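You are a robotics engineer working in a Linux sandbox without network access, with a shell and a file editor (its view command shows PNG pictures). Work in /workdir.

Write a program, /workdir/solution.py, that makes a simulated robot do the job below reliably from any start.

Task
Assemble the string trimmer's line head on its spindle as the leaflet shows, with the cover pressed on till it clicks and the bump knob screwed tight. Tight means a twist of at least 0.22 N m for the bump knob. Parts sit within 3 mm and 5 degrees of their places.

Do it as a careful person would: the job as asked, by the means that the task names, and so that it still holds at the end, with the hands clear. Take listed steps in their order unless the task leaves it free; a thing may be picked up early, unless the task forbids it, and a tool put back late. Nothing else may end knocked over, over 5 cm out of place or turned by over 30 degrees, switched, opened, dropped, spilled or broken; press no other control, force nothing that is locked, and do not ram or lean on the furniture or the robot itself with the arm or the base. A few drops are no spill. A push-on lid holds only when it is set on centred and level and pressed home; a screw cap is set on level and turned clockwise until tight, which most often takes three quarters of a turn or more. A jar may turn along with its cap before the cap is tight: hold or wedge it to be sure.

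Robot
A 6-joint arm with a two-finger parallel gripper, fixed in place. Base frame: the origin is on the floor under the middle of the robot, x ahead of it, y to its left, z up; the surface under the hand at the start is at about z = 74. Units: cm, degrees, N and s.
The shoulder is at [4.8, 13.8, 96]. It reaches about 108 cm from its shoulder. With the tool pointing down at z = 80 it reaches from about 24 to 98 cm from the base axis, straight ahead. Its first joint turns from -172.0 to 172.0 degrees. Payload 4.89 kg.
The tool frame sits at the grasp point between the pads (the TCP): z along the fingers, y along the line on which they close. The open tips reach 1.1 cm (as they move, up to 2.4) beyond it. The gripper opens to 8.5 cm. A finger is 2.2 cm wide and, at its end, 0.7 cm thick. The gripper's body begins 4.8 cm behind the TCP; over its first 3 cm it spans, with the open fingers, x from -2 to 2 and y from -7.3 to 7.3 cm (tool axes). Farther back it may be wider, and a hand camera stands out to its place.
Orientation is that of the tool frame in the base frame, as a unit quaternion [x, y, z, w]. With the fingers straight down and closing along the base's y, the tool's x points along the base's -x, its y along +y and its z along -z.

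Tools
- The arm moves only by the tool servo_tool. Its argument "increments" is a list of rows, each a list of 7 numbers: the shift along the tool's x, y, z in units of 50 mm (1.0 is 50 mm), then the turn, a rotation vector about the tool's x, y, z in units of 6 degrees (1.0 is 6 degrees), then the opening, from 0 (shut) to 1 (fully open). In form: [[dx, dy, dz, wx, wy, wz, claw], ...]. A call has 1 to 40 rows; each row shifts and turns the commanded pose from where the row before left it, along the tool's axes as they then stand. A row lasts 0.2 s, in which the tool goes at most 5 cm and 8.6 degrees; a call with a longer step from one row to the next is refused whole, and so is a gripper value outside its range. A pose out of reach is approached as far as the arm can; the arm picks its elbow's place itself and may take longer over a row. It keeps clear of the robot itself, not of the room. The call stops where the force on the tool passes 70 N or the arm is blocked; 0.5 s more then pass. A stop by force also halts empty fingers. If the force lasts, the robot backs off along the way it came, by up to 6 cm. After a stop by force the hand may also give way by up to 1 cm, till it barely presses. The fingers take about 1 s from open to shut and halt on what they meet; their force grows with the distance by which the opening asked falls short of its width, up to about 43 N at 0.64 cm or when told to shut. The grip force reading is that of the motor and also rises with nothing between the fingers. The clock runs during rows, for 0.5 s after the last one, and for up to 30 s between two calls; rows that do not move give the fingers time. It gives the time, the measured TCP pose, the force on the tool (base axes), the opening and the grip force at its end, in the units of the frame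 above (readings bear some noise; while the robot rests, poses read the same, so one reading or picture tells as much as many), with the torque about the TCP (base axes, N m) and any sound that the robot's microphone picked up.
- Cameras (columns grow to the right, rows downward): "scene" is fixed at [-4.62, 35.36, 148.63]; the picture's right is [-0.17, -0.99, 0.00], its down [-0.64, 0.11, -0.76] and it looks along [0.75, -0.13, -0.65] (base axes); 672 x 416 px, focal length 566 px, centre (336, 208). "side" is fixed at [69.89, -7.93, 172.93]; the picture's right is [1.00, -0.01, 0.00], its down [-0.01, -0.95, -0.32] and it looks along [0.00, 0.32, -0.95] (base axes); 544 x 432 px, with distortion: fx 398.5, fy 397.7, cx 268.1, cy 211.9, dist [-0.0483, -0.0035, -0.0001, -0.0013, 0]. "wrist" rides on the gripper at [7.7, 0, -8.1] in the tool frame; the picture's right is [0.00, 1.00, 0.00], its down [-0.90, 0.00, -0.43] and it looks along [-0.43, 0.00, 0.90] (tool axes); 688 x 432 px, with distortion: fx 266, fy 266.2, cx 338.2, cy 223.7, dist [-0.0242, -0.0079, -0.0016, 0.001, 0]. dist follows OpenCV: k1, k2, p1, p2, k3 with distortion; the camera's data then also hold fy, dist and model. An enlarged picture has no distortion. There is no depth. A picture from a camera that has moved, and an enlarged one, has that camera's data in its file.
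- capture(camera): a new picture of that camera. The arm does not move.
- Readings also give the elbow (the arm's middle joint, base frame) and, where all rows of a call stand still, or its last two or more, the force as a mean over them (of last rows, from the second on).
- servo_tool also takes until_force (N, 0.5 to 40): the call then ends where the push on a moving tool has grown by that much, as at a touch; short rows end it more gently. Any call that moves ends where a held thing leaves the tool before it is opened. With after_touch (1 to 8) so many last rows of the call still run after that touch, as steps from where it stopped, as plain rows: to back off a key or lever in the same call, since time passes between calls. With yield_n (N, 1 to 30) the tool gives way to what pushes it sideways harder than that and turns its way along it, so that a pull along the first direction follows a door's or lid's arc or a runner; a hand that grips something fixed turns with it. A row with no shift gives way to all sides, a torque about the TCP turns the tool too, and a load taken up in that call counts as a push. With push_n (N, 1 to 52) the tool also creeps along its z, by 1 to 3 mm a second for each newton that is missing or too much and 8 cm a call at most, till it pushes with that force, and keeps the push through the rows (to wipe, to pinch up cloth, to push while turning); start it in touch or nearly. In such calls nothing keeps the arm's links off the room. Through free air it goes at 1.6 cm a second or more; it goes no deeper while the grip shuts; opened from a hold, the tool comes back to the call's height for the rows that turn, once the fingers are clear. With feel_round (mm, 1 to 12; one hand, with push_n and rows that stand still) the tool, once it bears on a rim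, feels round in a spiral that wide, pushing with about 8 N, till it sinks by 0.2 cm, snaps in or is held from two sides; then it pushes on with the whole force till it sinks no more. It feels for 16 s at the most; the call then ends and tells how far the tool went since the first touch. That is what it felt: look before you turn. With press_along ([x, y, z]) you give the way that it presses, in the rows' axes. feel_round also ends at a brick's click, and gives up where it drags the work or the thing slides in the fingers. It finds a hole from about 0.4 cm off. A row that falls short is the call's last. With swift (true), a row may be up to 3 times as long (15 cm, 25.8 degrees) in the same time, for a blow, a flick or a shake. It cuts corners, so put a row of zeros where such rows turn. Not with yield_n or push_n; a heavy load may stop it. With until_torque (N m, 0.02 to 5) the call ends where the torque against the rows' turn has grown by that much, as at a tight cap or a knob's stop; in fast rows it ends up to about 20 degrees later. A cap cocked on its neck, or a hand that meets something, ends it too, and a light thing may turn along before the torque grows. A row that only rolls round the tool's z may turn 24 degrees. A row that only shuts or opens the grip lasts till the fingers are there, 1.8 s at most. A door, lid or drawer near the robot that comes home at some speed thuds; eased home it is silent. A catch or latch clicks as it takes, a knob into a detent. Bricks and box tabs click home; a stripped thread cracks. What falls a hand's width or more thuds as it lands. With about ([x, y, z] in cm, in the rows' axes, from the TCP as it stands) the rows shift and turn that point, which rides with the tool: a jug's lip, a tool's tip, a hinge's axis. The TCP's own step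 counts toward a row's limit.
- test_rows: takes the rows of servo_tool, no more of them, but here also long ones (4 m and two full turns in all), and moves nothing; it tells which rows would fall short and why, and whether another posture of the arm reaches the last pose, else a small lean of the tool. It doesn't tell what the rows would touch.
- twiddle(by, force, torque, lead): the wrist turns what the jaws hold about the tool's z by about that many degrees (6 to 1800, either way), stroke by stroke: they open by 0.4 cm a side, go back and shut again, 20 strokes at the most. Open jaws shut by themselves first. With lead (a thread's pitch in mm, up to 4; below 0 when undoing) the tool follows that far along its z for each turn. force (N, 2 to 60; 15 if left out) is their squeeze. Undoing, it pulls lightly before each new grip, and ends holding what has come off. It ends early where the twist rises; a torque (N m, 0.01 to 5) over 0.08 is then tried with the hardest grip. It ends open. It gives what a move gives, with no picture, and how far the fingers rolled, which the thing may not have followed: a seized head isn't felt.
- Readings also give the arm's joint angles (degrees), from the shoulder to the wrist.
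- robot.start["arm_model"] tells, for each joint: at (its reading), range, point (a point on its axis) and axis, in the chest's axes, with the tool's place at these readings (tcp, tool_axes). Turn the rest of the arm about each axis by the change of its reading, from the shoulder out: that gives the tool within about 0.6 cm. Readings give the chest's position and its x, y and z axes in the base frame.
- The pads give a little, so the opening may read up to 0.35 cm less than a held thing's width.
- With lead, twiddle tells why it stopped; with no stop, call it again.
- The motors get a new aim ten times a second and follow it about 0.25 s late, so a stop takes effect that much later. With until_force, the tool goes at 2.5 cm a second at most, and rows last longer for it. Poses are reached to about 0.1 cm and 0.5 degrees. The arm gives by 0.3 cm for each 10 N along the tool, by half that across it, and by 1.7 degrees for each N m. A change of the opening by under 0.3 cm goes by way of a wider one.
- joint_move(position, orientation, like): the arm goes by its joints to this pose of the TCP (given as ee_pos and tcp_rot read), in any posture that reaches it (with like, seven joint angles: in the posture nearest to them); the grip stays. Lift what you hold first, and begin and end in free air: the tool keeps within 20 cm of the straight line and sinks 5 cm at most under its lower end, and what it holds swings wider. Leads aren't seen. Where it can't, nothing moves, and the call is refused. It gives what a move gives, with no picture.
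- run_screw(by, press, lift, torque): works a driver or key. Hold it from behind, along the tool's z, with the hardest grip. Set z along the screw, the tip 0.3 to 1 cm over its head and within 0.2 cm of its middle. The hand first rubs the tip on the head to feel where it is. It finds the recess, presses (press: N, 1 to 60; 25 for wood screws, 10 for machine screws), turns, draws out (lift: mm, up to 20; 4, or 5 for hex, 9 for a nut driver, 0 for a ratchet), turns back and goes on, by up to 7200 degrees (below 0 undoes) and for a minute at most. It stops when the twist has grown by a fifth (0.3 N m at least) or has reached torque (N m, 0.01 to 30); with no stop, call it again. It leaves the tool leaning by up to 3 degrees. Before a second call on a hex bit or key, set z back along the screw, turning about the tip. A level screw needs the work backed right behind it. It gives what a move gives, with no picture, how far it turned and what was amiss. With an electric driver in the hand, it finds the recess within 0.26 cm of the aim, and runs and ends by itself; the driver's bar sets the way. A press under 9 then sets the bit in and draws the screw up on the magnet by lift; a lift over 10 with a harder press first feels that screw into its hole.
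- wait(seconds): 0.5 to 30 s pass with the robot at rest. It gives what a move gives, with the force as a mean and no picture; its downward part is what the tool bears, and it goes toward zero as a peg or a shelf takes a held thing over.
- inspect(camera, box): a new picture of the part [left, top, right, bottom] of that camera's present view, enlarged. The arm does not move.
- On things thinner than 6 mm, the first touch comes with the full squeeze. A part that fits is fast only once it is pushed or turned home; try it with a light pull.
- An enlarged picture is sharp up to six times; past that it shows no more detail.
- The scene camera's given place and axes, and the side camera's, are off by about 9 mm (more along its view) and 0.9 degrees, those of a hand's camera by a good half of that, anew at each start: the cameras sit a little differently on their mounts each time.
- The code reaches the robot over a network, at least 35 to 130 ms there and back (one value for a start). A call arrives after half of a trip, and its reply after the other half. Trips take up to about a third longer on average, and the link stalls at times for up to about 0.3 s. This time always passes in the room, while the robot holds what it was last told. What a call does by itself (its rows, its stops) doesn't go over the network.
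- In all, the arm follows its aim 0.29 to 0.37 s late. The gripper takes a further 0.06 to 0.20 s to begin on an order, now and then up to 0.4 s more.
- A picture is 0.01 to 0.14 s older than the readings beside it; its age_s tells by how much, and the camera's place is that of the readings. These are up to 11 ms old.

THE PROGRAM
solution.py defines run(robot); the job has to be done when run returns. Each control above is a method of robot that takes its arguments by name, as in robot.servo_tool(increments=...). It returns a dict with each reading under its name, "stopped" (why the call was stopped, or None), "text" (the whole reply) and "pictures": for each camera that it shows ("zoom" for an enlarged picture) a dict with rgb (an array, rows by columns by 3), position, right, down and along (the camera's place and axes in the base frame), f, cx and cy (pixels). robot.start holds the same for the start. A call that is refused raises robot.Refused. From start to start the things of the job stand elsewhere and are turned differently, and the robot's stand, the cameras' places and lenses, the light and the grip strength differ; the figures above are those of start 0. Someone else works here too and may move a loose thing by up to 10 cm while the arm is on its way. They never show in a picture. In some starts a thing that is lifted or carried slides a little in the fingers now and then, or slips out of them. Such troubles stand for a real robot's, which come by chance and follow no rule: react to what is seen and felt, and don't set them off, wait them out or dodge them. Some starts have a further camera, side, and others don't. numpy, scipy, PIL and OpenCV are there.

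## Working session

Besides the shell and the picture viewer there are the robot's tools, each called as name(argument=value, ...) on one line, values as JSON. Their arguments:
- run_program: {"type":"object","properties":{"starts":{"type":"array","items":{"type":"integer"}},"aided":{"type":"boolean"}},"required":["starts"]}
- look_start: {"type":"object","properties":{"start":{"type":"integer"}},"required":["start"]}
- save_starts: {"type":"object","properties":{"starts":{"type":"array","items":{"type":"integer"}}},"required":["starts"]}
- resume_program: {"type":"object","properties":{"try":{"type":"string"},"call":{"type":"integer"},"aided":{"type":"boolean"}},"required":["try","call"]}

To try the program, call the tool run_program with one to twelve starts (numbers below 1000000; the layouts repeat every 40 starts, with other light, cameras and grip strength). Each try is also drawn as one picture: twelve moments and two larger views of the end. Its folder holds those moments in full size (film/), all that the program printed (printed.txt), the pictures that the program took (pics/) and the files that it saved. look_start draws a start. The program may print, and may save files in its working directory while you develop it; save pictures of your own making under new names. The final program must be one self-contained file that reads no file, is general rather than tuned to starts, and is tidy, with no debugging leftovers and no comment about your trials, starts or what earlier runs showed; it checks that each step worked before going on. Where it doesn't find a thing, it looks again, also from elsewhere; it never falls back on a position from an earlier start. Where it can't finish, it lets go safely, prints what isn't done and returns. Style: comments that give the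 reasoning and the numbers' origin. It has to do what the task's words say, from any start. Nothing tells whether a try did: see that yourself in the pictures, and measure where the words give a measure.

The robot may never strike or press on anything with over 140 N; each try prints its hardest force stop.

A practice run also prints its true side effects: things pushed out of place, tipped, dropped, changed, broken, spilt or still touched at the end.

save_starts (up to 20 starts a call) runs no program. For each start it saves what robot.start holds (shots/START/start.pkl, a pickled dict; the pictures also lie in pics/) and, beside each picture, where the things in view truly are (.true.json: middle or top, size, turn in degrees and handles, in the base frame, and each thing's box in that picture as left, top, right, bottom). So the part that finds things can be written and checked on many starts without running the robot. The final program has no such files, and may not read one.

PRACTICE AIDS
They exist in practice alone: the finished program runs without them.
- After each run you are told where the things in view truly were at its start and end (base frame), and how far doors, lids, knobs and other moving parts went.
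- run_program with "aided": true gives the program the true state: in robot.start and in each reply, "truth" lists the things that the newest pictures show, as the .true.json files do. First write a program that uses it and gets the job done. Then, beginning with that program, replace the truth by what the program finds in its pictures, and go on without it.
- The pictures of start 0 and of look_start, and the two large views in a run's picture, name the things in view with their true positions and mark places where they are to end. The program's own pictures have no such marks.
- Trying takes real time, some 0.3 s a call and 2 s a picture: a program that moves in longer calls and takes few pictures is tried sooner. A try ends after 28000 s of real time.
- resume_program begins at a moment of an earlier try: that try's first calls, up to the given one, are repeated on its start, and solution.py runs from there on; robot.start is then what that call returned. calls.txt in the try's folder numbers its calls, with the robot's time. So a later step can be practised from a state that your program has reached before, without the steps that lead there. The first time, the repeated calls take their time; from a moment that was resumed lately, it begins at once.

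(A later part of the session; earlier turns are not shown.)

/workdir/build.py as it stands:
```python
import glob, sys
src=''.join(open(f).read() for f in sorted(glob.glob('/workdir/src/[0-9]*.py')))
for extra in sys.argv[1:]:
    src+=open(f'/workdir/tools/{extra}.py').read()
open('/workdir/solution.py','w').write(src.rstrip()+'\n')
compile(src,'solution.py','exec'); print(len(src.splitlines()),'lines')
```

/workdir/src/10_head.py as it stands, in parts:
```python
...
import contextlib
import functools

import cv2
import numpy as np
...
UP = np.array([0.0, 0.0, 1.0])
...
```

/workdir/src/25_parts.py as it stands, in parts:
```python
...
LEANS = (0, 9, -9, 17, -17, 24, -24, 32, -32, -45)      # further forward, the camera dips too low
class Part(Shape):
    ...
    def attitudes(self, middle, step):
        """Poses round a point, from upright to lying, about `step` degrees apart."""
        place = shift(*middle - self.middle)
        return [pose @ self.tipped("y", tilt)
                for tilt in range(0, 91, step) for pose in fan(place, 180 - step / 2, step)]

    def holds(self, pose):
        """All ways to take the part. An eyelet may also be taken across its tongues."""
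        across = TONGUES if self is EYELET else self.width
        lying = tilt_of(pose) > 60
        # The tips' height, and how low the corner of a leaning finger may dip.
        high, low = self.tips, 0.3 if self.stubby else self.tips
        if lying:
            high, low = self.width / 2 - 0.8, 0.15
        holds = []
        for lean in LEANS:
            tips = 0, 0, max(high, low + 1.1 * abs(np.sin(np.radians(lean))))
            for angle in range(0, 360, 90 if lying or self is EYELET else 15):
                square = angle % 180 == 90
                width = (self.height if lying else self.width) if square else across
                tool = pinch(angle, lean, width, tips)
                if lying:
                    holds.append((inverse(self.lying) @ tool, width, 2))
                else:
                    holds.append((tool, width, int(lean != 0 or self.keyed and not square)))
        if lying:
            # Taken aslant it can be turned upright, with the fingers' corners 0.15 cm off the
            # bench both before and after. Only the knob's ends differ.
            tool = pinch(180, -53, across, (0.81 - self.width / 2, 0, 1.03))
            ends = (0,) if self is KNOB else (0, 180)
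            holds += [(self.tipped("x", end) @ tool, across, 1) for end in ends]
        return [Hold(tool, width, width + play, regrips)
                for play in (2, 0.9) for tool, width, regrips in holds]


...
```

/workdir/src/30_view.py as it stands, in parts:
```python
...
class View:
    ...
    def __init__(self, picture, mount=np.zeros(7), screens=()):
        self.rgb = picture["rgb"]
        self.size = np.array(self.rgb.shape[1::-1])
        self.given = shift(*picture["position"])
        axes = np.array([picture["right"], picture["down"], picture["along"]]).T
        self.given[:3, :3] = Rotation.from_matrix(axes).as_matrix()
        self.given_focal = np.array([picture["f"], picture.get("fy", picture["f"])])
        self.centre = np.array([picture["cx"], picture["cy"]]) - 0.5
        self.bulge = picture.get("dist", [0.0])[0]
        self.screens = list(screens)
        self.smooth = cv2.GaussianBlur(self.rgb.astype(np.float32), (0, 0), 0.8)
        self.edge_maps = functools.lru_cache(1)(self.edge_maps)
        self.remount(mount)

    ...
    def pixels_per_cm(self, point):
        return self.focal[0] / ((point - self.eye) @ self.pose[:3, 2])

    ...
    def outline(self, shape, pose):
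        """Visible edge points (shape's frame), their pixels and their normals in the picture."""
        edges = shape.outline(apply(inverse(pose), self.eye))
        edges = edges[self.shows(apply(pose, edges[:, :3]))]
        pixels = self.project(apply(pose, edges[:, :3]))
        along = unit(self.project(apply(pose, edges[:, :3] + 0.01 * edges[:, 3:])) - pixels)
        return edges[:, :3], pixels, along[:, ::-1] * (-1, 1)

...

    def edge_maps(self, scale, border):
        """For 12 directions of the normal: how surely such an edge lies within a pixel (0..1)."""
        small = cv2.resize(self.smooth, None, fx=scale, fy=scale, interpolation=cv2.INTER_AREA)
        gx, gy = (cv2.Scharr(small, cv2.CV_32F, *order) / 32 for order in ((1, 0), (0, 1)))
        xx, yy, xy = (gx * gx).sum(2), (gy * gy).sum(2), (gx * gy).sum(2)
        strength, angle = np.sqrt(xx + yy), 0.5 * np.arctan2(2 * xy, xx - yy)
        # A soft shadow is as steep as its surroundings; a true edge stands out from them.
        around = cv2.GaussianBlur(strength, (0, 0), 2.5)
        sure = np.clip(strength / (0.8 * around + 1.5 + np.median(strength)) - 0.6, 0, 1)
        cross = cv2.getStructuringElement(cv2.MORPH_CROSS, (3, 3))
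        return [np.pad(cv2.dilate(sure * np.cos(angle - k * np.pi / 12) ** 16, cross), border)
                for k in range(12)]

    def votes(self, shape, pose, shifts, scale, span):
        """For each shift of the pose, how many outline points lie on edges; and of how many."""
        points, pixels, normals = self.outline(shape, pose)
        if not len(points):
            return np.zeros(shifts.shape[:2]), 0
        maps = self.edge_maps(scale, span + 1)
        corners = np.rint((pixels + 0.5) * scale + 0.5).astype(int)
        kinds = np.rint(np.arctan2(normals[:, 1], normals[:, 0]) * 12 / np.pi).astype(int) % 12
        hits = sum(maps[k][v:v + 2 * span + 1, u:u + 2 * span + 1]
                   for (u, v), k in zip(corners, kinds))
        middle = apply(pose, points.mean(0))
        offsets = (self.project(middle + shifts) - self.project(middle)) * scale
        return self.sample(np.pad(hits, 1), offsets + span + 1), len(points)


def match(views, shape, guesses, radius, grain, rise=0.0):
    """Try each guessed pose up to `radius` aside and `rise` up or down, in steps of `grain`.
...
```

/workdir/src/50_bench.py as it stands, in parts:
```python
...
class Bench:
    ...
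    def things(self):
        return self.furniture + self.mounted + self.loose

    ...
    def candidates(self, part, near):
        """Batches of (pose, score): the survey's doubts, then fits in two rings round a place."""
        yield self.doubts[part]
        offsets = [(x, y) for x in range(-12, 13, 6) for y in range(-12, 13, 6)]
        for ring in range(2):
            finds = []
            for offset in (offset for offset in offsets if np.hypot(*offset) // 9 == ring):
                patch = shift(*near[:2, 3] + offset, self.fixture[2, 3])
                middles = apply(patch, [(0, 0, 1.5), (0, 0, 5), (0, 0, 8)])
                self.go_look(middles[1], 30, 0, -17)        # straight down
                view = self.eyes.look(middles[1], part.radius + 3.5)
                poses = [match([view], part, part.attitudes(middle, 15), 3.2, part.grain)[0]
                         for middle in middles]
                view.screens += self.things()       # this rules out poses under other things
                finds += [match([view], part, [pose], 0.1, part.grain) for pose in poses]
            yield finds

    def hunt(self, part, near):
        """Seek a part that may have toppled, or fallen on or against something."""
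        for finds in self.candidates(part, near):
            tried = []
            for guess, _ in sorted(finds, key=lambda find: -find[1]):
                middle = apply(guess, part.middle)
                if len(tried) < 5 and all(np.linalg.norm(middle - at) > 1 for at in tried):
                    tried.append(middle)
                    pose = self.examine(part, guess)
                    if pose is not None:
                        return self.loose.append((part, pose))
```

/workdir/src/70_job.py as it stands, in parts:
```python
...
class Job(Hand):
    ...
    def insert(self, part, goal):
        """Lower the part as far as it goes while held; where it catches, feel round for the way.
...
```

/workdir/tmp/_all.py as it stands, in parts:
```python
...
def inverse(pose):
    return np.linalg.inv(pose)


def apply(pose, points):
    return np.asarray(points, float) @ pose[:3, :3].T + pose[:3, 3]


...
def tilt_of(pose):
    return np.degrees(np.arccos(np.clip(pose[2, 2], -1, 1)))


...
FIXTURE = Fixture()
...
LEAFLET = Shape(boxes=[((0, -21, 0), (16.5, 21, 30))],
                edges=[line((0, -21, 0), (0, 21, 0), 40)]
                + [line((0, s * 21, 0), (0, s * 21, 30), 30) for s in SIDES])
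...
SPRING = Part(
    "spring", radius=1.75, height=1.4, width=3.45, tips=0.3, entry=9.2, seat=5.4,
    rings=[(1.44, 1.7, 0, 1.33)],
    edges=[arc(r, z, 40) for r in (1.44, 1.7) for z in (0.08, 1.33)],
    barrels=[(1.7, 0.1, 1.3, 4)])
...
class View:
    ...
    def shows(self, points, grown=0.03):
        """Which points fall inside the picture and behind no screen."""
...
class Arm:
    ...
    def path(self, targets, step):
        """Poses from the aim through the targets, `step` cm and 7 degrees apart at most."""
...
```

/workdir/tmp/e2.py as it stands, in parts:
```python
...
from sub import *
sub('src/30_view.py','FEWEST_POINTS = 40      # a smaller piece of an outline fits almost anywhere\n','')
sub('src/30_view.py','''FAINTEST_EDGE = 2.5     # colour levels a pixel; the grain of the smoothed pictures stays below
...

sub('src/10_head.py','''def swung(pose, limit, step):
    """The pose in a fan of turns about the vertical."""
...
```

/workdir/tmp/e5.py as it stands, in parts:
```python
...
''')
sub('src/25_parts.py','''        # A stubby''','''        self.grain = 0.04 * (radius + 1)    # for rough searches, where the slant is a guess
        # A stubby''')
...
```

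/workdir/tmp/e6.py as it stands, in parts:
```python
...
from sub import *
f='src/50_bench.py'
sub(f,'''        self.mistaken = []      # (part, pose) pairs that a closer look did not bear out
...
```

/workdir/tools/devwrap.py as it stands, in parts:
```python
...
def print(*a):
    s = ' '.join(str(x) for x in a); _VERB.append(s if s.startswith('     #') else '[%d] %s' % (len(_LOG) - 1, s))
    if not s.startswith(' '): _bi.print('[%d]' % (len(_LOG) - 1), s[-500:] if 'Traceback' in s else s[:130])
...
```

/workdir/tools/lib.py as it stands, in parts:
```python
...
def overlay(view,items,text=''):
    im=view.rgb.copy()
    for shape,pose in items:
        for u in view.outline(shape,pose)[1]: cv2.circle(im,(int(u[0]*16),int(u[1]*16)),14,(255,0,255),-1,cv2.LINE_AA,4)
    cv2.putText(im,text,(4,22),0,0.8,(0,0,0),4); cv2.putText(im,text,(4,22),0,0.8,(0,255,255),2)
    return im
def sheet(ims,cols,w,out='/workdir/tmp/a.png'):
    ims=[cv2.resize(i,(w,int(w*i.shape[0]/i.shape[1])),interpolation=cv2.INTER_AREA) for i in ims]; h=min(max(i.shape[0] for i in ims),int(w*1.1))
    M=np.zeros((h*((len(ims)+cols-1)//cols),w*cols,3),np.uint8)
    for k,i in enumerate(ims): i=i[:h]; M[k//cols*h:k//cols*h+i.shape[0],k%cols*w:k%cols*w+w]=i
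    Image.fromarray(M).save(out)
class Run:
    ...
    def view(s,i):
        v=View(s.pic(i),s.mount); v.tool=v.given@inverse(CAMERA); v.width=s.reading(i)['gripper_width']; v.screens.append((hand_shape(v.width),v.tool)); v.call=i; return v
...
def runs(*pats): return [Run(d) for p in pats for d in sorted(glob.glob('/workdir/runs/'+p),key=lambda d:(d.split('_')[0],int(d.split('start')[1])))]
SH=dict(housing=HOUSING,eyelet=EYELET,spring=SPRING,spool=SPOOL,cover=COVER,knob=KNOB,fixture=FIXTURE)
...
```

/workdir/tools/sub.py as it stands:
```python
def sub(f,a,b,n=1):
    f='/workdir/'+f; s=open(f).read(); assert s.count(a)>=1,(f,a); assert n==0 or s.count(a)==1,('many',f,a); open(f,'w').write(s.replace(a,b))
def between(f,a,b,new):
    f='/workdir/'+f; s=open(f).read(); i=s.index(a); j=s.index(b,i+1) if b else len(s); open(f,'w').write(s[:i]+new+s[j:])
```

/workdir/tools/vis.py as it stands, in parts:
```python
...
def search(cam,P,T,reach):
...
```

```bash
cd /workdir && for d in 030_start56 031_start52; do echo == $d; grep -v "^     #.*{}$" runs/$d/verbose.txt | cut -c1-150 | head -40; done; python - <<'EOF'
import sys; sys.path.insert(0,'/workdir/tools')
from lib import *
r=Run('030_start56'); ims=[]
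E=[e for e in r.ev if e['kind']=='match' and 'candidates' in e['where']]
for i in range(0,len(E),6):
    c=E[i]['calls'][0]
    if c<150 or 380<c: 
        v=r.view(c); P=apply(r.fix,[0.7,-1.9,7.0])
        if v.shows(P[None])[0]:
            print(c,[(apply(inverse(r.fix)@e['pose'],SPRING.middle).round(1).tolist(),int(tilt_of(e['pose'])),round(float(e['score']),2)) for e in E[i+3:i+6]])
            ims.append(overlay(v,[(SPRING,e['pose']) for e in E[i:i+3]],str(c)))
sheet(ims[:9],3,450)
EOF
```

```text
== 030_start56
[1]  FIT spring
[75]    survey 74 calls knob(-8,-5) cover(12,-29) spool(-4,-32)
[85]    examine spring [28.8 18.2  1.7] t90 -> [29.8 17.9  1.3] t79 [0.46, 0.35, 0.7, 0.57, 0.36]
[95]    examine spring [-21.    4.4   1.7] t90 -> [-21.    4.3   1. ] t71 [0.26, 0.32, 0.37, 0.3, 0.35]
[105]    examine spring [27.8 -1.4  1.7] t90 -> [27.1 -0.8 -0.1] t48 [0.48, 0.51, 0.57, 0.51, 0.41]
[115]    examine spring [-20.2   3.6   1.7] t90 -> [-19.3   3.5  -1.5] t90 [0.23, 0.36, 0.34, 0.28, 0.34]
[125]    examine spring [-5.6 44.7  1.7] t90 -> [-5.7 45.4  0.4] t92 [0.34, 0.36, 0.53, 0.37, 0.29]
[153]    examine spring [-2.3  5.4  8. ] t90 -> [-2.4  4.5  7.1] t86 [0.44, 0.44, 0.48, 0.35, 0.36]
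[163]    examine spring [1.7 4.7 1.5] t90 -> [1.1 3.6 5.4] t21 [0.3, 0.22, 0.26, 0.08, 0.03]
[173]    examine spring [-2.5  6.7  5. ] t90 -> [-2.1  5.   6.4] t73 [0.27, 0.33, 0.39, 0.15, 0.04]
[183]    examine spring [-2.   6.9  8. ] t90 -> [-1.8  5.2  6.6] t74 [0.31, 0.32, 0.43, 0.24, 0.14]
[193]    examine spring [-5.3  0.7  8. ] t90 -> [-4.9  1.   5.2] t88 [0.41, 0.4, 0.47, 0.37, 0.26]
[235]    examine spring [10.4  8.2  8. ] t90 -> [9.  7.7 4.4] t86 [0.26, 0.28, 0.42, 0.35, 0.28]
[245]    examine spring [11.3  8.1  5. ] t90 -> [10.7  7.6 -0.2] t87 [0.33, 0.33, 0.42, 0.28, 0.26]
[255]    examine spring [-8.5 -5.7  8. ] t15 -> [-7.7 -5.   4.5] t71 [0.29, 0.33, 0.51, 0.42, 0.32]
[265]    examine spring [10.7 -7.8  1.5] t90 -> [11.3 -6.4 -0.1] t92 [0.3, 0.46, 0.54, 0.46, 0.29]
[275]    examine spring [-9.5 -4.7  8. ] t0 -> [-7.7 -4.9  4.2] t70 [0.29, 0.34, 0.5, 0.4, 0.34]
[275] Trying again: the spring was not found
[275]  FIT spring
[350]    survey 75 calls knob(-8,-5) cover(12,-29) spool(-4,-32)
[360]    examine spring [28.8 18.2  1.7] t90 -> [29.8 17.9  1.3] t78 [0.44, 0.35, 0.72, 0.59, 0.35]
[370]    examine spring [12.9 46.4  0.7] t0 -> [12.6 45.6  2. ] t34 [0.45, 0.4, 0.44, 0.29, 0.26]
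[380]    examine spring [-20.2   3.3   1.7] t90 -> [-21.    3.8   1.1] t73 [0.24, 0.34, 0.35, 0.34, 0.35]
[390]    examine spring [27.7 -1.6  1.7] t90 -> [27.2 -0.7 -0.1] t47 [0.49, 0.51, 0.56, 0.46, 0.41]
[400]    examine spring [11.1 43.6  1.7] t90 -> [11.3 43.7  1.4] t91 [0.43, 0.47, 0.46, 0.4, 0.4]
[428] examine spring [ 0.6 -2.2  5. ] t90 -> [ 0.7 -1.9  7. ] t89 [0.54, 0.56, 0.91, 0.82, 0.67]
[428]    no hold [ 0.7 -1.9  7. ] 89.0
[428] Gave up: the hand cannot get at the spring. Not done: spring, spool, cover, knob.
[429] cpu 218.7 calls 430 time 1024.9
== 031_start52
[1]  FIT cover
[9]    survey 8 calls cover(8,-12) knob(-5,-15)
[19] examine cover [  8.  -12.1   1. ] t0 -> [  7.9 -12.1   1.3] t4 [0.78, 0.76, 0.88, 0.85, 0.79]
[19]    hold lean 4 swing 5 w 5.0 room 1.81 regrips 0
[30]    watch cover h12.39 [ 0.    0.   -0.04] [-0. -0.  0.] [0.85, 0.81, 0.29, 0.88] 
     #32 t564 servo {'until_force': 5} [72.15, 38.16, 84.68] F [-0.9, 1.4, 0.2] w 5.21 {'stopped': "stopped in row 11: the force on the tool changed b
[33]    watch cover h7.57 [ 0.    0.   -0.01] [-0.  0. -0.] [0.77, 0.75, 0.41, 0.59] 
     #34 t566 servo {'push_n': 20} [72.16, 38.15, 84.67] F [-4.2, 0.3, 19.2] w 5.21 {'mean force': [-4.49, 1.21, 15.88]}
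[40]    seat cover [-0.03 -0.04 -0.03] 0.87 True
[40] The line head is assembled, with the cover latched and the knob tight.
[41] cpu 11.6 calls 42 time 581.5
135 [([0.5, -2.1, 1.5], 89, 0.0), ([0.1, -0.1, 5.0], 0, 0.36), ([0.9, -2.8, 8.0], 75, 0.41)]
137 [([1.7, 4.7, 1.5], 89, 0.53), ([3.9, 7.3, 5.0], 89, 0.4), ([5.2, 7.1, 8.0], 89, 0.38)]
139 [([-2.9, -6.9, 1.5], 89, 0.48), ([2.8, -6.9, 5.0], 89, 0.44), ([2.8, -7.1, 8.0], 89, 0.46)]
141 [([1.2, -4.8, 1.5], 89, 0.48), ([1.7, -6.2, 5.0], 89, 0.37), ([4.1, -7.3, 8.0], 89, 0.31)]
408 [([-2.6, -3.7, 1.5], 89, 0.31), ([-2.8, -3.6, 5.0], 89, 0.52), ([-3.5, -6.1, 8.0], 89, 0.39)]
410 [([0.5, -2.1, 1.5], 89, 0.0), ([0.6, -2.2, 5.0], 89, 0.64), ([1.1, -1.7, 8.0], 89, 0.48)]
412 [([2.1, 5.7, 1.5], 89, 0.22), ([5.4, 7.3, 5.0], 89, 0.37), ([5.0, 7.1, 8.0], 89, 0.34)]
414 [([2.9, -6.9, 1.5], 89, 0.47), ([3.0, -7.0, 5.0], 89, 0.44), ([2.8, -7.1, 8.0], 89, 0.47)]
416 [([1.2, -4.8, 1.5], 89, 0.52), ([1.2, -5.8, 5.0], 89, 0.27), ([4.0, -7.3, 8.0], 89, 0.3)]
```

View /workdir/tmp/a.png

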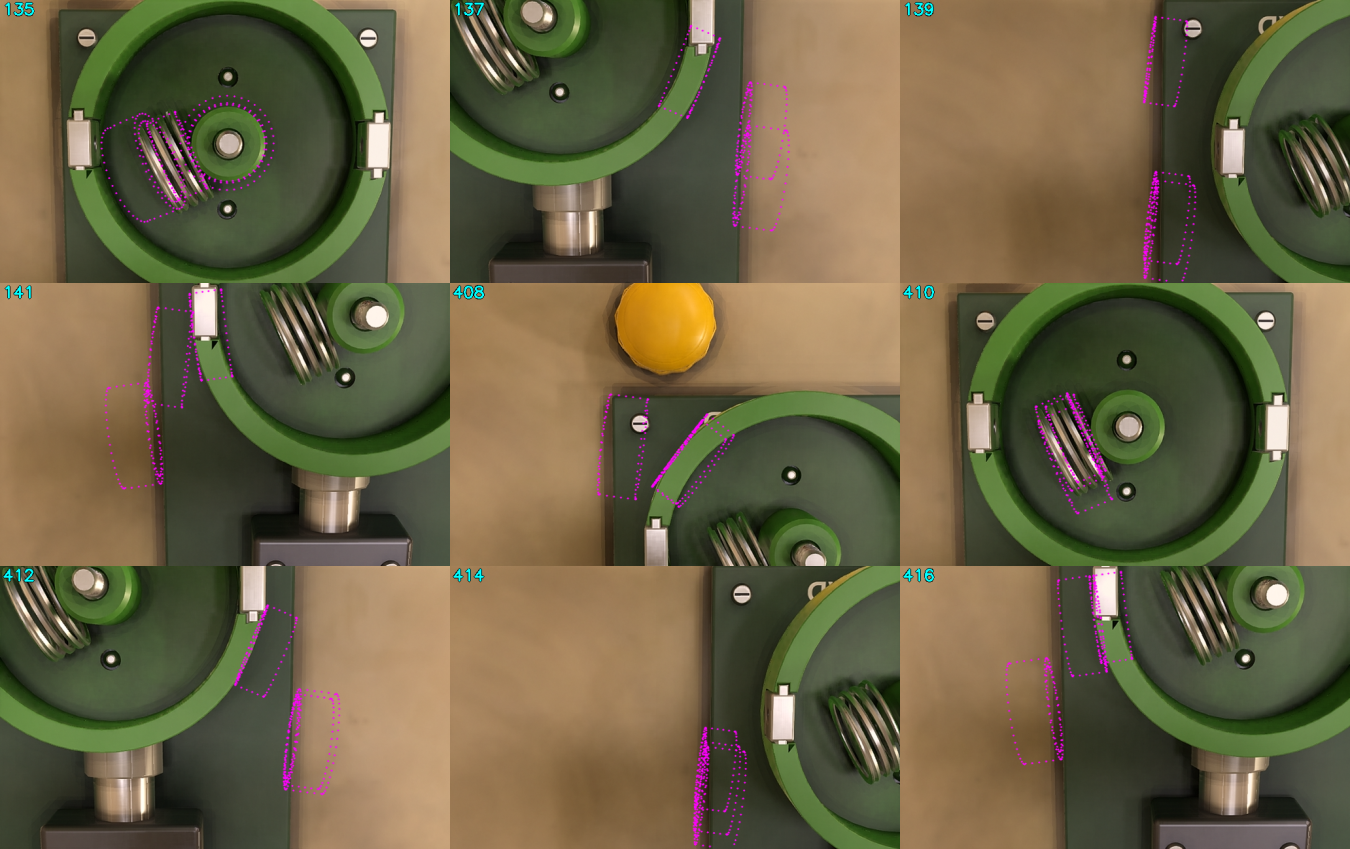

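```bash
cd /workdir && cat > tmp/e7.py <<'EOF'
import sys; sys.path.insert(0,'/workdir/tools')
from sub import *
f='src/30_view.py'
sub(f,'''        hits = sum(maps[k][v:v + 2 * span + 1, u:u + 2 * span + 1]
                   for (u, v), k in zip(corners, kinds))
''','''        # Rare directions count for more, or one straight edge would pass for a narrow shape.
        weights = 1 / ((normals @ normals.T) ** 2).sum(1)
        hits = sum(maps[k][v:v + 2 * span + 1, u:u + 2 * span + 1] * float(weight)
                   for (u, v), k, weight in zip(corners, kinds, weights / weights.mean()))
''')
f='src/50_bench.py'
sub(f,'''                middles = apply(patch, [(0, 0, 1.5), (0, 0, 5), (0, 0, 8)])''','''                middles = apply(patch, np.outer((1.5, 4, 6.5, 9), UP))''')
sub(f,'part.attitudes(middle, 15), 3.2','part.attitudes(middle, 10), 3.2')
f='src/25_parts.py'
sub(f,'''        for lean in LEANS:
            tips = 0, 0, max(''','''        for aside, lean in itertools.product((0, 0.5, -0.5) if lying else (0,), LEANS):
            tips = aside, 0, max(''')
sub('src/10_head.py','import functools\n','import functools\nimport itertools\n')
EOF
python tmp/e7.py; python tools/t_match2.py '018*' '019*'| sed 's/np.//' & python - <<'EOF'
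import sys; sys.path.insert(0,'/workdir/tools')
from lib import *
r=Run('030_start56'); ims=[]
L=[e for e in r.ev if e['kind']=='leaflet'][0]; things=list(zip((FIXTURE,LEAFLET),L['furniture']))+[(SH[n],p) for n,p in L['mounted']]
E=[e for e in r.ev if e['kind']=='match' and 'candidates' in e['where']]
for i in range(0,len(E),6):
    c=E[i]['calls'][0]
    if c<150 or 380<c: 
        v=r.view(c); m=apply(E[i]['guess'],SPRING.middle)
        P=[match([v],SPRING,SPRING.attitudes(m+UP*h,10),3.2,SPRING.grain)[0] for h in (0,2.5,5,7.5)]
        v.screens+=things
        print(c,[(apply(inverse(r.fix)@p,SPRING.middle).round(1).tolist(),int(tilt_of(p)),round(float(s),2)) for p,s in [max([match([v],SPRING,[p],0.1,SPRING.grain) for p in P],key=lambda x:x[1])]])
EOF
wait
```

```text
127 [([-5.2, 1.1, 4.0], 89, 0.56)]
129 [([-4.6, 5.0, 4.0], 89, 0.61)]
131 [([-2.4, 6.8, 9.0], 89, 0.61)]
133 [([-7.3, -4.8, 9.0], 9, 0.67)]
135 [([0.2, -0.5, 9.0], 39, 0.41)]
137 [([6.7, 2.2, 6.5], 89, 0.48)]
139 [([3.0, -6.9, 1.5], 89, 0.43)]
141 [([2.2, -3.2, 6.5], 80, 0.43)]
143 [([6.3, -0.4, 9.0], 89, 0.65)]
402 [([-5.4, 0.8, 6.5], 89, 0.49)]
404 [([-4.7, 4.9, 4.0], 89, 0.64)]
406 [([-2.7, 6.6, 6.5], 89, 0.6)]
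408 [([-7.4, -4.7, 9.0], 0, 0.66)]
410 [([1.0, -3.3, 9.0], 89, 0.4)]
412 [([6.7, 2.1, 6.5], 89, 0.53)]
414 [([2.5, -7.2, 9.0], 89, 0.42)]
416 [([5.6, -1.4, 9.0], 89, 0.39)]
418 [([7.0, 0.7, 6.5], 89, 0.64)]Traceback (most recent call last):
  File "/workdir/tools/t_match2.py", line 11, in <module>
    p,s=match([v],part,swung(g,(12 if conf else 87)*part.keyed,6),0.7 if conf and apart(g,e['pose'])<0.5 else 1.5,0.06)
                       ~~~~~^^^^^^^^^^^^^^^^^^^^^^^^^^^^^^^^^^^^^
TypeError: swung() takes 2 positional arguments but 3 were given
```

```bash
cd /workdir && cat > tmp/e8.py <<'EOF'
import sys; sys.path.insert(0,'/workdir/tools')
from sub import *
f='src/30_view.py'
between(f,'        # Rare directions','        middle = apply(pose, points.mean(0))','''        hits = sum(maps[k][v:v + 2 * span + 1, u:u + 2 * span + 1]
                   for (u, v), k in zip(corners, kinds))
''')
sub(f,'''        self.edge_maps = functools''','''        self.heed = np.ones(self.rgb.shape[:2], np.float32)
        self.edge_maps = functools''')
sub(f,'''    def edge_maps(''','''    def overlook(self, things):
        """Keep the edges of known things from counting towards a match."""
        for shape, pose in things:
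            _, pixels, normals = self.outline(shape, pose)
            for pixel, (u, v) in zip(pixels, normals * self.pixels_per_cm(pose[:3, 3])):
                stroke = pixel + np.array([(1, 1), (1, -1), (-1, -1), (-1, 1)]) @ [
                    (0.2 * u, 0.2 * v), (0.5 * v, -0.5 * u)]
                cv2.fillConvexPoly(self.heed, stroke.astype(np.int32), 0)

    def edge_maps(''')
sub(f,'''        cross = cv2.getStr''','''        sure *= cv2.resize(self.heed, sure.shape[::-1])
        cross = cv2.getStr''')
sub('src/50_bench.py','''                poses = [match(''','''                view.overlook(self.things())
                poses = [match(''')
EOF
python tmp/e8.py; cat > tools/t_hunt.py <<'EOF'
import sys; sys.path.insert(0,'/workdir/tools')
from lib import *
for n in sys.argv[1:]:
    r=Run(n); print(n)
    L=[e for e in r.ev if e['kind']=='leaflet'][0]; things=list(zip((FIXTURE,LEAFLET),L['furniture']))+[(SH[n],p) for n,p in L['mounted']]
    things+=[(SH[e['shape']],e['pose']) for e in r.ev if e['kind']=='match' and 'identify' in e['where'] and e['score']>0.6 and tilt_of(e['pose'])<1]
    E={}
    for e in r.ev:
        if e['kind']=='match' and ('candidates' in e['where'] or 'hunt' in e['where']) and 'examine' not in e['where']: E.setdefault(e['calls'][0],e)
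    for c,e in list(E.items())[:9]:
        part=SH[e['shape']]; v=r.view(c); m=apply(e['guess'],part.middle); v.overlook(things)
        P=[match([v],part,part.attitudes(m+UP*h,10),3.2,part.grain)[0] for h in (0,2.5,5,7.5)]
        v.screens+=things
        print([(apply(inverse(r.fix)@p,part.middle).round(1).tolist(),int(tilt_of(p)),round(float(s),2)) for p,s in [max([match([v],part,[p],0.1,part.grain) for p in P],key=lambda x:x[1])]][0],end=' ')
    print()
EOF
python tools/t_hunt.py 030_start56 020_start49 > tmp/o1 & python tools/t_hunt.py 022_start54 023_start50 027_start55; wait; cat tmp/o1
```

```text
022_start54
([-5.7, -0.7, 4.0], 89, 0.51) ([-6.9, 4.0, 1.5], 89, 0.65) ([-7.1, 5.0, 4.0], 89, 0.51) ([-6.0, -4.3, 6.5], 89, 0.46) ([-5.9, 4.3, 1.5], 80, 0.45) ([-3.2, 6.8, 1.5], 89, 0.5) ([4.3, -6.6, 1.5], 89, 0.33) ([6.3, 0.7, 6.5], 89, 0.59) ([6.3, 6.9, 4.0], 89, 0.58) 
023_start50
([-1.8, 3.6, 6.5], 0, 0.16) ([9.5, 1.8, 9.0], 80, 0.54) ([12.8, 0.0, 4.0], 89, 0.68) ([-2.5, -6.1, 4.0], 80, 0.44) ([9.7, -4.2, 9.0], 30, 0.53) ([10.7, -4.9, 1.5], 89, 0.81) ([-1.6, -7.3, 1.5], 0, 0.22) ([9.1, -7.7, 9.0], 0, 0.31) ([11.3, -7.6, 9.0], 0, 0.22) 
027_start55
([-4.4, 6.3, 4.0], 80, 0.28) ([5.6, 3.4, 1.5], 0, 0.74) ([9.7, 2.3, 9.0], 89, 0.6) ([-4.9, -3.7, 1.5], 80, 0.41) ([6.2, -0.2, 9.0], 39, 0.36) ([11.6, -0.2, 9.0], 89, 0.6) ([-1.9, -7.6, 1.5], 0, 0.26) ([0.4, -7.6, 4.0], 0, 0.29) ([9.9, -3.5, 4.0], 0, 0.37) 
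030_start56
([-5.5, -1.2, 1.5], 89, 0.52) ([-6.3, 3.0, 4.0], 89, 0.6) ([-2.9, 6.9, 1.5], 89, 0.56) ([-2.1, -6.7, 1.5], 89, 0.39) ([0.2, -1.3, 6.5], 89, 0.45) ([5.8, 7.2, 9.0], 89, 0.33) ([3.0, -6.9, 1.5], 89, 0.66) ([6.4, -6.7, 1.5], 89, 0.42) ([7.4, 0.7, 9.0], 80, 0.7) 
020_start49
([-8.1, -4.0, 6.5], 89, 0.33) ([-5.1, 2.9, 1.5], 89, 0.52) ([0.6, 6.6, 1.5], 89, 0.29) ([-4.0, -7.3, 4.0], 39, 0.65) ([-3.3, -6.1, 4.0], 50, 0.5) ([4.8, -1.8, 9.0], 89, 0.32) ([-4.3, -10.6, 1.5], 80, 0.39) ([4.3, -8.4, 9.0], 89, 0.35) ([8.9, -6.6, 1.5], 80, 0.43) 
```

```bash
cd /workdir && cat > tmp/e9.py <<'EOF'
import sys; sys.path.insert(0,'/workdir/tools')
from sub import *
f='src/30_view.py'
sub(f,'''        self.heed = np.ones(self.rgb.shape[:2], np.float32)\n''','')
between(f,'    def overlook(','    def edge_maps(','')
sub(f,'''        sure *= cv2.resize(self.heed, sure.shape[::-1])\n''','')
sub('src/50_bench.py','''                view.overlook(self.things())\n''','')
sub('src/50_bench.py','len(tried) < 5','len(tried) < 8')
EOF
python tmp/e9.py; python build.py devwrap
```

```text
1493 lines
```

run_program(starts=[80,81,82,83,84,85,86,87,88,89])

```text
start 80: the program ran to its end; ended at 574 s after 233 calls; force stops 0; side effects: none; picture: runs/032_start80/film.png
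truly, at the start (base frame, cm): line head housing middle [49.9, 53.3, 76.1], turned -137.0 degrees; line eyelet middle [43.3, 29.8, 75.0], turned -74.0 degrees; line eyelet middle [56.4, 48.3, 75.0], turned -54.0 degrees; feed spring middle [58.6, 25.0, 74.7], turned 82.0 degrees; wound line spool middle [80.5, 3.8, 76.0], turned -39.0 degrees; spool cover middle [84.0, 23.7, 75.0], turned -58.0 degrees; bump knob middle [67.5, 11.9, 75.1], turned -142.0 degrees; stop switch middle [27.7, 62.0, 74.9], turned -75.0 degrees; throttle cable guide middle [32.3, 55.5, 74.9], turned -40.0 degrees; vibration damper middle [32.5, 67.2, 74.9], turned -45.0 degrees; vibration damper middle [37.5, 62.2, 74.9], turned -45.0 degrees; handle thumb screw middle [40.2, 73.0, 76.3], turned -45.0 degrees; handle thumb screw middle [44.7, 68.4, 76.3], turned -45.0 degrees; lower handle shell middle [18.9, 82.7, 76.3], turned -45.0 degrees; screw block middle [42.4, 70.7, 75.3], turned -45.0 degrees
truly, at the end (base frame, cm): line head housing middle [68.6, 27.6, 81.1], turned 134.0 degrees; line eyelet middle [72.0, 24.0, 81.2], turned -46.0 degrees; line eyelet middle [65.1, 31.2, 81.2], turned -46.0 degrees; feed spring middle [68.6, 27.6, 80.1], turned 81.0 degrees; wound line spool middle [68.5, 27.6, 81.8], turned -34.0 degrees; spool cover middle [68.6, 27.6, 82.6], turned -60.0 degrees; bump knob middle [68.6, 27.6, 84.9], turned -162.0 degrees; leaflet middle [92.3, 47.5, 87.3], turned -46.0 degrees
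[141] Trying again: a move was cut short (stopped in row 8: the held thing left the tool; the commanded pose is now the measured one)
[232] The line head is assembled, with the cover latched and the knob tight.
[233] cpu 30.1 calls 234 time 574.2

start 81: the program ran to its end; ended at 557 s after 220 calls; force stops 0; side effects: none; picture: runs/032_start81/film.png
truly, at the start (base frame, cm): line head housing middle [54.8, 46.6, 76.1], turned 44.0 degrees; line eyelet middle [51.9, 26.8, 75.0], turned 121.0 degrees; line eyelet middle [36.1, 43.3, 75.0], turned 43.0 degrees; feed spring middle [85.1, 35.6, 74.7], turned -28.0 degrees; wound line spool middle [86.8, 18.9, 76.0], turned 41.0 degrees; spool cover middle [105.6, 11.2, 75.0], turned 33.0 degrees; bump knob middle [75.3, 4.9, 75.1], turned 69.0 degrees
truly, at the end (base frame, cm): line head housing middle [68.6, 27.6, 81.1], turned -44.0 degrees; line eyelet middle [65.0, 31.1, 81.2], turned 135.0 degrees; line eyelet middle [72.2, 24.1, 81.2], turned -45.0 degrees; feed spring middle [68.7, 27.7, 80.1], turned -29.0 degrees; wound line spool middle [68.6, 27.6, 81.8], turned 41.0 degrees; spool cover middle [68.6, 27.6, 82.6], turned 48.0 degrees; bump knob middle [68.6, 27.6, 84.9], turned 38.0 degrees; leaflet middle [90.4, 53.0, 87.3], turned -42.0 degrees
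[219] The line head is assembled, with the cover latched and the knob tight.
[220] cpu 31.2 calls 221 time 557.0

start 82: the program ran to its end; ended at 581 s after 242 calls; force stops 0; side effects: none; picture: runs/032_start82/film.png
truly, at the start (base frame, cm): line head housing middle [62.8, 40.8, 76.1], turned -135.0 degrees; line eyelet middle [48.3, 30.1, 75.0], turned -146.0 degrees; line eyelet middle [34.5, 43.0, 75.0], turned -31.0 degrees; feed spring middle [47.5, 36.2, 74.7], turned -150.0 degrees; wound line spool middle [51.9, 21.5, 76.0], turned -31.0 degrees; spool cover middle [99.2, 25.5, 75.0], turned -27.0 degrees; bump knob middle [72.0, 3.7, 75.1], turned 76.0 degrees
truly, at the end (base frame, cm): line head housing middle [65.1, 24.0, 81.1], turned 136.0 degrees; line eyelet middle [68.7, 20.6, 81.2], turned 135.0 degrees; line eyelet middle [61.5, 27.5, 81.2], turned -44.0 degrees; feed spring middle [65.0, 24.0, 80.1], turned -150.0 degrees; wound line spool middle [65.1, 24.1, 81.8], turned -31.0 degrees; spool cover middle [65.1, 24.0, 82.6], turned -27.0 degrees; bump knob middle [65.0, 24.1, 84.9], turned 57.0 degrees; leaflet middle [81.2, 53.7, 87.3], turned -51.0 degrees
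[74] Trying again: a move was cut short (stopped in row 12: the held thing left the tool; the commanded pose is now the measured one)
[241] The line head is assembled, with the cover latched and the knob tight.
[242] cpu 34.8 calls 243 time 580.7

start 83: the program ran to its end; ended at 610 s after 264 calls; force stops 0; side effects: none; picture: runs/032_start83/film.png
truly, at the start (base frame, cm): line head housing middle [21.2, 63.6, 76.1], turned 0.0 degrees; line eyelet middle [39.2, 54.8, 75.0], turned -96.0 degrees; line eyelet middle [1.0, 53.7, 75.0], turned -149.0 degrees; feed spring middle [17.9, 50.6, 74.7], turned -111.0 degrees; wound line spool middle [68.2, 65.6, 76.0], turned 163.0 degrees; spool cover middle [50.5, 66.0, 75.0], turned -125.0 degrees; bump knob middle [46.0, 51.8, 75.1], turned -100.0 degrees
truly, at the end (base frame, cm): line head housing middle [34.0, 63.0, 81.1], turned 1.0 degrees; line eyelet middle [39.0, 63.1, 81.2], turned 180.0 degrees; line eyelet middle [29.0, 63.0, 81.2], turned -179.0 degrees; feed spring middle [34.0, 63.1, 80.1], turned -110.0 degrees; wound line spool middle [34.0, 63.0, 81.8], turned 163.0 degrees; spool cover middle [34.0, 63.0, 82.6], turned -98.0 degrees; bump knob middle [34.0, 63.0, 84.9], turned -128.0 degrees; leaflet middle [38.2, 90.8, 87.3], turned 1.0 degrees
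[89] Trying again: a move was cut short (stopped in row 1: the held thing left the tool; the commanded pose is now the measured one)
[203] Trying again: a move was cut short (stopped in row 10: the held thing left the tool; the commanded pose is now the measured one)
[263] The line head is assembled, with the cover latched and the knob tight.
[264] cpu 41.7 calls 265 time 609.6

start 84: the program ran to its end; ended at 575 s after 242 calls; force stops 0; side effects: none; picture: runs/032_start84/film.png
truly, at the start (base frame, cm): line head housing middle [4.6, 69.7, 76.1], turned -167.0 degrees; line eyelet middle [25.4, 80.8, 75.0], turned 54.0 degrees; line eyelet middle [1.0, 52.1, 75.0], turned 13.0 degrees; feed spring middle [21.0, 75.7, 74.7], turned -109.0 degrees; wound line spool middle [73.8, 61.8, 76.0], turned 129.0 degrees; spool cover middle [63.4, 78.3, 75.0], turned 45.0 degrees; bump knob middle [32.3, 59.2, 75.1], turned 139.0 degrees
truly, at the end (base frame, cm): line head housing middle [39.0, 68.0, 81.1], turned 180.0 degrees; line eyelet middle [34.0, 68.0, 81.2], turned -1.0 degrees; feed spring middle [39.1, 68.1, 80.1], turned -108.0 degrees; wound line spool middle [38.9, 68.0, 81.8], turned 129.0 degrees; spool cover middle [39.0, 68.0, 82.6], turned 45.0 degrees; bump knob middle [39.0, 68.0, 84.9], turned 136.0 degrees
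truly, parts that move: left bar clamp release button slides from 0 (shut) to 5 (open) mm: -0 at the start, -0 to -0 on the way, -0 at the end; left bar clamp sliding jaw slides from 200 (shut) to -100 (open) mm: -0 at the start, -0 to -0 on the way, -0 at the end
[241] The line head is assembled, with the cover latched and the knob tight.
[242] cpu 30.9 calls 243 time 574.7

start 85: the program ran to its end; ended at 531 s after 213 calls; force stops 0; side effects: none; picture: runs/032_start85/film.png
truly, at the start (base frame, cm): line head housing middle [38.4, 52.0, 76.1], turned 65.0 degrees; line eyelet middle [52.0, 38.6, 75.0], turned -157.0 degrees; line eyelet middle [50.1, 43.0, 75.0], turned -176.0 degrees; feed spring middle [54.0, 55.6, 74.7], turned 144.0 degrees; wound line spool middle [79.6, -4.1, 76.0], turned -78.0 degrees; spool cover middle [92.8, 16.4, 75.0], turned 34.0 degrees; bump knob middle [76.7, 26.5, 75.1], turned 142.0 degrees; leaflet middle [79.5, 51.3, 87.3], turned -48.0 degrees
truly, at the end (base frame, cm): line head housing middle [58.0, 31.1, 81.1], turned 133.0 degrees; line eyelet middle [61.4, 27.5, 81.2], turned -47.0 degrees; line eyelet middle [54.6, 34.8, 81.2], turned 133.0 degrees; feed spring middle [58.0, 31.2, 80.1], turned 149.0 degrees; wound line spool middle [58.0, 31.2, 81.8], turned -79.0 degrees; spool cover middle [58.0, 31.1, 82.6], turned 33.0 degrees; bump knob middle [58.0, 31.1, 84.9], turned 113.0 degrees; leaflet middle [79.5, 51.3, 87.3], turned -48.0 degrees
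truly, parts that move: left bar clamp release button slides from 0 (shut) to 5 (open) mm: -0 at the start, -0 to -0 on the way, -0 at the end; left bar clamp sliding jaw slides from 200 (shut) to -100 (open) mm: -0 at the start, -0 to -0 on the way, -0 at the end
[212] The line head is assembled, with the cover latched and the knob tight.
[213] cpu 32.9 calls 214 time 531.1

start 86: the program ran to its end; ended at 530 s after 230 calls; force stops 0; side effects: none; picture: runs/032_start86/film.png
truly, at the start (base frame, cm): line head housing middle [-1.0, 72.1, 76.1], turned 1.0 degrees; line eyelet middle [20.1, 48.9, 75.0], turned -152.0 degrees; line eyelet middle [8.4, 59.7, 75.0], turned -159.0 degrees; feed spring middle [18.4, 70.7, 74.7], turned -135.0 degrees; wound line spool middle [61.3, 55.1, 76.0], turned 38.0 degrees; spool cover middle [43.9, 52.4, 75.0], turned -112.0 degrees; bump knob middle [48.3, 72.3, 75.1], turned -20.0 degrees; throttle cable guide middle [-16.4, 52.1, 74.9], turned 5.0 degrees; stop switch middle [-24.3, 53.4, 74.9], turned -30.0 degrees; vibration damper middle [-17.5, 60.5, 74.9], turned 0.0 degrees; vibration damper middle [-24.5, 60.5, 74.9], turned 0.0 degrees; handle thumb screw middle [-23.2, 70.0, 76.3], turned 0.0 degrees; handle thumb screw middle [-16.8, 70.0, 76.3], turned 0.0 degrees; screw block middle [-20.0, 70.0, 75.3], turned 0.0 degrees; lower handle shell middle [-45.1, 61.9, 76.3], turned 0.0 degrees
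truly, at the end (base frame, cm): line head housing middle [29.0, 58.1, 81.1], turned 0.0 degrees; line eyelet middle [34.0, 58.1, 81.2], turned -180.0 degrees; line eyelet middle [24.0, 58.0, 81.2], turned 180.0 degrees; feed spring middle [29.0, 58.0, 80.1], turned 150.0 degrees; wound line spool middle [29.0, 58.0, 81.8], turned 38.0 degrees; spool cover middle [29.0, 58.1, 82.6], turned -112.0 degrees; bump knob middle [29.0, 58.0, 84.9], turned -47.0 degrees; leaflet middle [27.5, 92.0, 87.3], turned 1.0 degrees
[229] The line head is assembled, with the cover latched and the knob tight.
[230] cpu 25.6 calls 231 time 530.3

start 87: the program ran to its end; ended at 518 s after 203 calls; force stops 0; side effects: none; picture: runs/032_start87/film.png
truly, at the start (base frame, cm): line head housing middle [59.1, 27.8, 76.1], turned -87.0 degrees; line eyelet middle [50.5, 39.6, 75.0], turned -109.0 degrees; line eyelet middle [46.5, 51.7, 75.0], turned 50.0 degrees; feed spring middle [76.5, 41.7, 74.7], turned -141.0 degrees; wound line spool middle [87.7, -2.5, 76.0], turned -45.0 degrees; spool cover middle [86.5, 15.0, 75.0], turned -143.0 degrees; bump knob middle [76.2, 8.0, 75.1], turned -9.0 degrees; throttle cable guide middle [39.4, 55.5, 74.9], turned -40.0 degrees
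truly, at the end (base frame, cm): line head housing middle [75.7, 27.5, 81.1], turned -45.0 degrees; line eyelet middle [72.1, 31.1, 81.2], turned -44.0 degrees; line eyelet middle [79.2, 24.0, 81.2], turned 134.0 degrees; feed spring middle [75.7, 27.5, 80.1], turned 128.0 degrees; wound line spool middle [75.6, 27.6, 81.8], turned -45.0 degrees; spool cover middle [75.7, 27.5, 82.6], turned -143.0 degrees; bump knob middle [75.7, 27.6, 84.9], turned -32.0 degrees; leaflet middle [101.3, 42.4, 87.3], turned -59.0 degrees
[202] The line head is assembled, with the cover latched and the knob tight.
[203] cpu 23.9 calls 204 time 518.0

start 88: the program ran to its end; ended at 540 s after 221 calls; force stops 0; side effects: none; picture: runs/032_start88/film.png
truly, at the start (base frame, cm): line head housing middle [59.4, 43.3, 76.1], turned 67.0 degrees; line eyelet middle [46.7, 50.6, 75.0], turned -96.0 degrees; line eyelet middle [43.4, 47.0, 75.0], turned -162.0 degrees; feed spring middle [77.0, 20.7, 74.7], turned -150.0 degrees; wound line spool middle [83.0, 12.9, 76.0], turned -124.0 degrees; spool cover middle [60.4, 19.7, 75.0], turned 136.0 degrees; bump knob middle [88.0, 29.8, 75.1], turned -63.0 degrees
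truly, at the end (base frame, cm): line head housing middle [68.6, 27.6, 81.1], turned 136.0 degrees; line eyelet middle [72.2, 24.2, 81.2], turned -44.0 degrees; line eyelet middle [65.0, 31.0, 81.2], turned 136.0 degrees; feed spring middle [68.6, 27.6, 80.1], turned 135.0 degrees; wound line spool middle [68.6, 27.6, 81.8], turned -123.0 degrees; spool cover middle [68.6, 27.6, 82.6], turned 142.0 degrees; bump knob middle [68.6, 27.6, 84.9], turned -83.0 degrees
[165] examine cover [-11.3   0.2   1. ] t0 -> [-11.4   0.3   0.9] t0 [0.79, 0.78, 0.95, 0.92, 0.86]
[220] The line head is assembled, with the cover latched and the knob tight.
[221] cpu 38.1 calls 222 time 540.4

start 89: the program ran to its end; ended at 518 s after 208 calls; force stops 0; side effects: none; picture: runs/032_start89/film.png
truly, at the start (base frame, cm): line head housing middle [57.7, 51.9, 76.1], turned 42.0 degrees; line eyelet middle [47.7, 54.4, 75.0], turned -160.0 degrees; line eyelet middle [30.5, 44.8, 75.0], turned -180.0 degrees; feed spring middle [24.4, 50.5, 74.7], turned -42.0 degrees; wound line spool middle [86.4, 9.9, 76.0], turned 93.0 degrees; spool cover middle [67.7, 18.6, 75.0], turned 155.0 degrees; bump knob middle [74.8, 45.6, 75.1], turned 111.0 degrees
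truly, at the end (base frame, cm): line head housing middle [61.6, 34.7, 81.1], turned -46.0 degrees; line eyelet middle [58.1, 38.2, 81.2], turned 134.0 degrees; line eyelet middle [65.0, 31.1, 81.2], turned 134.0 degrees; feed spring middle [61.6, 34.7, 80.1], turned -43.0 degrees; wound line spool middle [61.6, 34.6, 81.8], turned 92.0 degrees; spool cover middle [61.6, 34.7, 82.6], turned 154.0 degrees; bump knob middle [61.5, 34.6, 84.9], turned 83.0 degrees; leaflet middle [86.5, 57.6, 87.3], turned -49.0 degrees
[207] The line head is assembled, with the cover latched and the knob tight.
[208] cpu 24.6 calls 209 time 518.3
```

```bash
cd /workdir && cat > tools/summ.py <<'EOF'
import sys; sys.path.insert(0,'/workdir/tools')
from lib import *
import re
for r in runs(*sys.argv[1:]):
    fits=[(e['call'],e['shape']) for e in r.ev if e['kind']=='fit']
    nm=lambda i:[s for c,s in fits if c<=i][-1]
    H=[(nm(i)[:3],rep['heard'],[k for k in kw if k!='increments']) for i,(n,kw,rep) in enumerate(r.log) if rep.get('heard')]
    feel=''.join(nm(i)[:2]+' ' for i,(n,kw,rep) in enumerate(r.log) if 'feel_round' in kw)
    F=max(np.linalg.norm(rep['wrist_force']) for n,kw,rep in r.log if 'wrist_force' in rep)
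    V=open(r.d+'/verbose.txt').read().splitlines()
    seat=[float(l.split()[-2]) for l in V if ' seat ' in l]
    print(r.name[4:],' '.join('%s:%s/%s'%(a,b,','.join(c)[:6]) for a,b,c in H),'| feel',feel,'| Fmax %.0f'%F,'seat %.2f'%min(seat or [0]),'slid',sum('SLID' in l for l in V),'regrips',sum(bool(re.search('regrips [12]',l)) for l in V),'surv',[int(l.split()[2]) for l in V if ' survey ' in l])
EOF
python tools/summ.py '032*'; grep -n "^\[8[0-9]\]\|#8[0-9] \|^\[9[0-9]\]\|^\[10[0-9]\]" runs/032_start83/verbose.txt | cut -c1-200; grep -h SLID runs/032*/verbose.txt | cut -c1-150
```

```text
start80 cov:snap/until_ | feel ho  | Fmax 21 seat 0.76 slid 1 regrips 0 surv [17, 11]
start81 cov:snap/until_ | feel  | Fmax 20 seat 0.78 slid 0 regrips 7 surv [28]
start82 cov:snap/until_ | feel  | Fmax 20 seat 0.73 slid 0 regrips 1 surv [19, 18]
start83 cov:snap/until_ | feel  | Fmax 20 seat 0.77 slid 1 regrips 3 surv [14, 13, 9]
start84 cov:snap/until_ | feel ho  | Fmax 21 seat 0.73 slid 0 regrips 18 surv [22]
start85 cov:snap/until_ | feel  | Fmax 21 seat 0.73 slid 1 regrips 0 surv [37]
start86 cov:snap/until_ | feel ho  | Fmax 21 seat 0.74 slid 0 regrips 1 surv [17]
start87 cov:snap/until_ | feel ho  | Fmax 20 seat 0.77 slid 0 regrips 0 surv [15]
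start88 cov:snap/push_n | feel ho ey  | Fmax 20 seat 0.80 slid 1 regrips 0 surv [19]
start89 cov:snap/until_ | feel  | Fmax 21 seat 0.77 slid 1 regrips 0 surv [19]
24:     #82 t139 servo {'until_force': 5} [39.1, 54.12, 78.83] F [0.1, -0.9, 0.0] w 4.21 {}
25:     #84 t141 servo {'until_force': 5} [39.15, 54.34, 77.4] F [-0.9, -0.8, 0.2] w 4.21 {}
26:[88]    hold lean 0 swing 90 w 0.8 room 5.08 regrips 0
27:     #89 t145 servo {} [39.09, 53.52, 82.37] F [-0.3, 0.1, 0.0] w 0.0 {'stopped': 'stopped in row 1: the held thing left the tool; the commanded pose is now the measured one'}
28:[89] Trying again: a move was cut short (stopped in row 1: the held thing left the tool; the commanded pose is now the measured one)
29:[90]  FIT eyelet
30:[103]    survey 13 calls spring(-12,16) eyelet(-9,-5) cover(3,-16) spool(3,-34) knob(-11,-12)
31:[103]    hold lean 9 swing -7 w 2.2 room 1.62 regrips 1
[57]    watch housing h5.03 [ 0.08  0.   -0.16] [-0.  -0.3  0.4] [0.5, 0.32, 0.33, 0.95] SLID
[52]    watch housing h5.00 [ 0.   -0.    0.28] [ 0.  -0.   0.1] [0.95, 0.94, 0.39, 0.9] SLID
[132]    watch spring h11.61 [-0.    0.    0.79] [0. 0. 0.] [0.49, 0.6, 0.92, 0.93] SLID
[126]    watch spring h5.00 [ 0.   -0.    0.42] [-0.  0. -0.] [0.87, 0.88, 0.77, 0.8] SLID
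[53]    watch housing h11.71 [ 0.   -0.    0.61] [-0.   0.  -1.5] [0.31, 0.89, 0.89, 0.88] SLID
```

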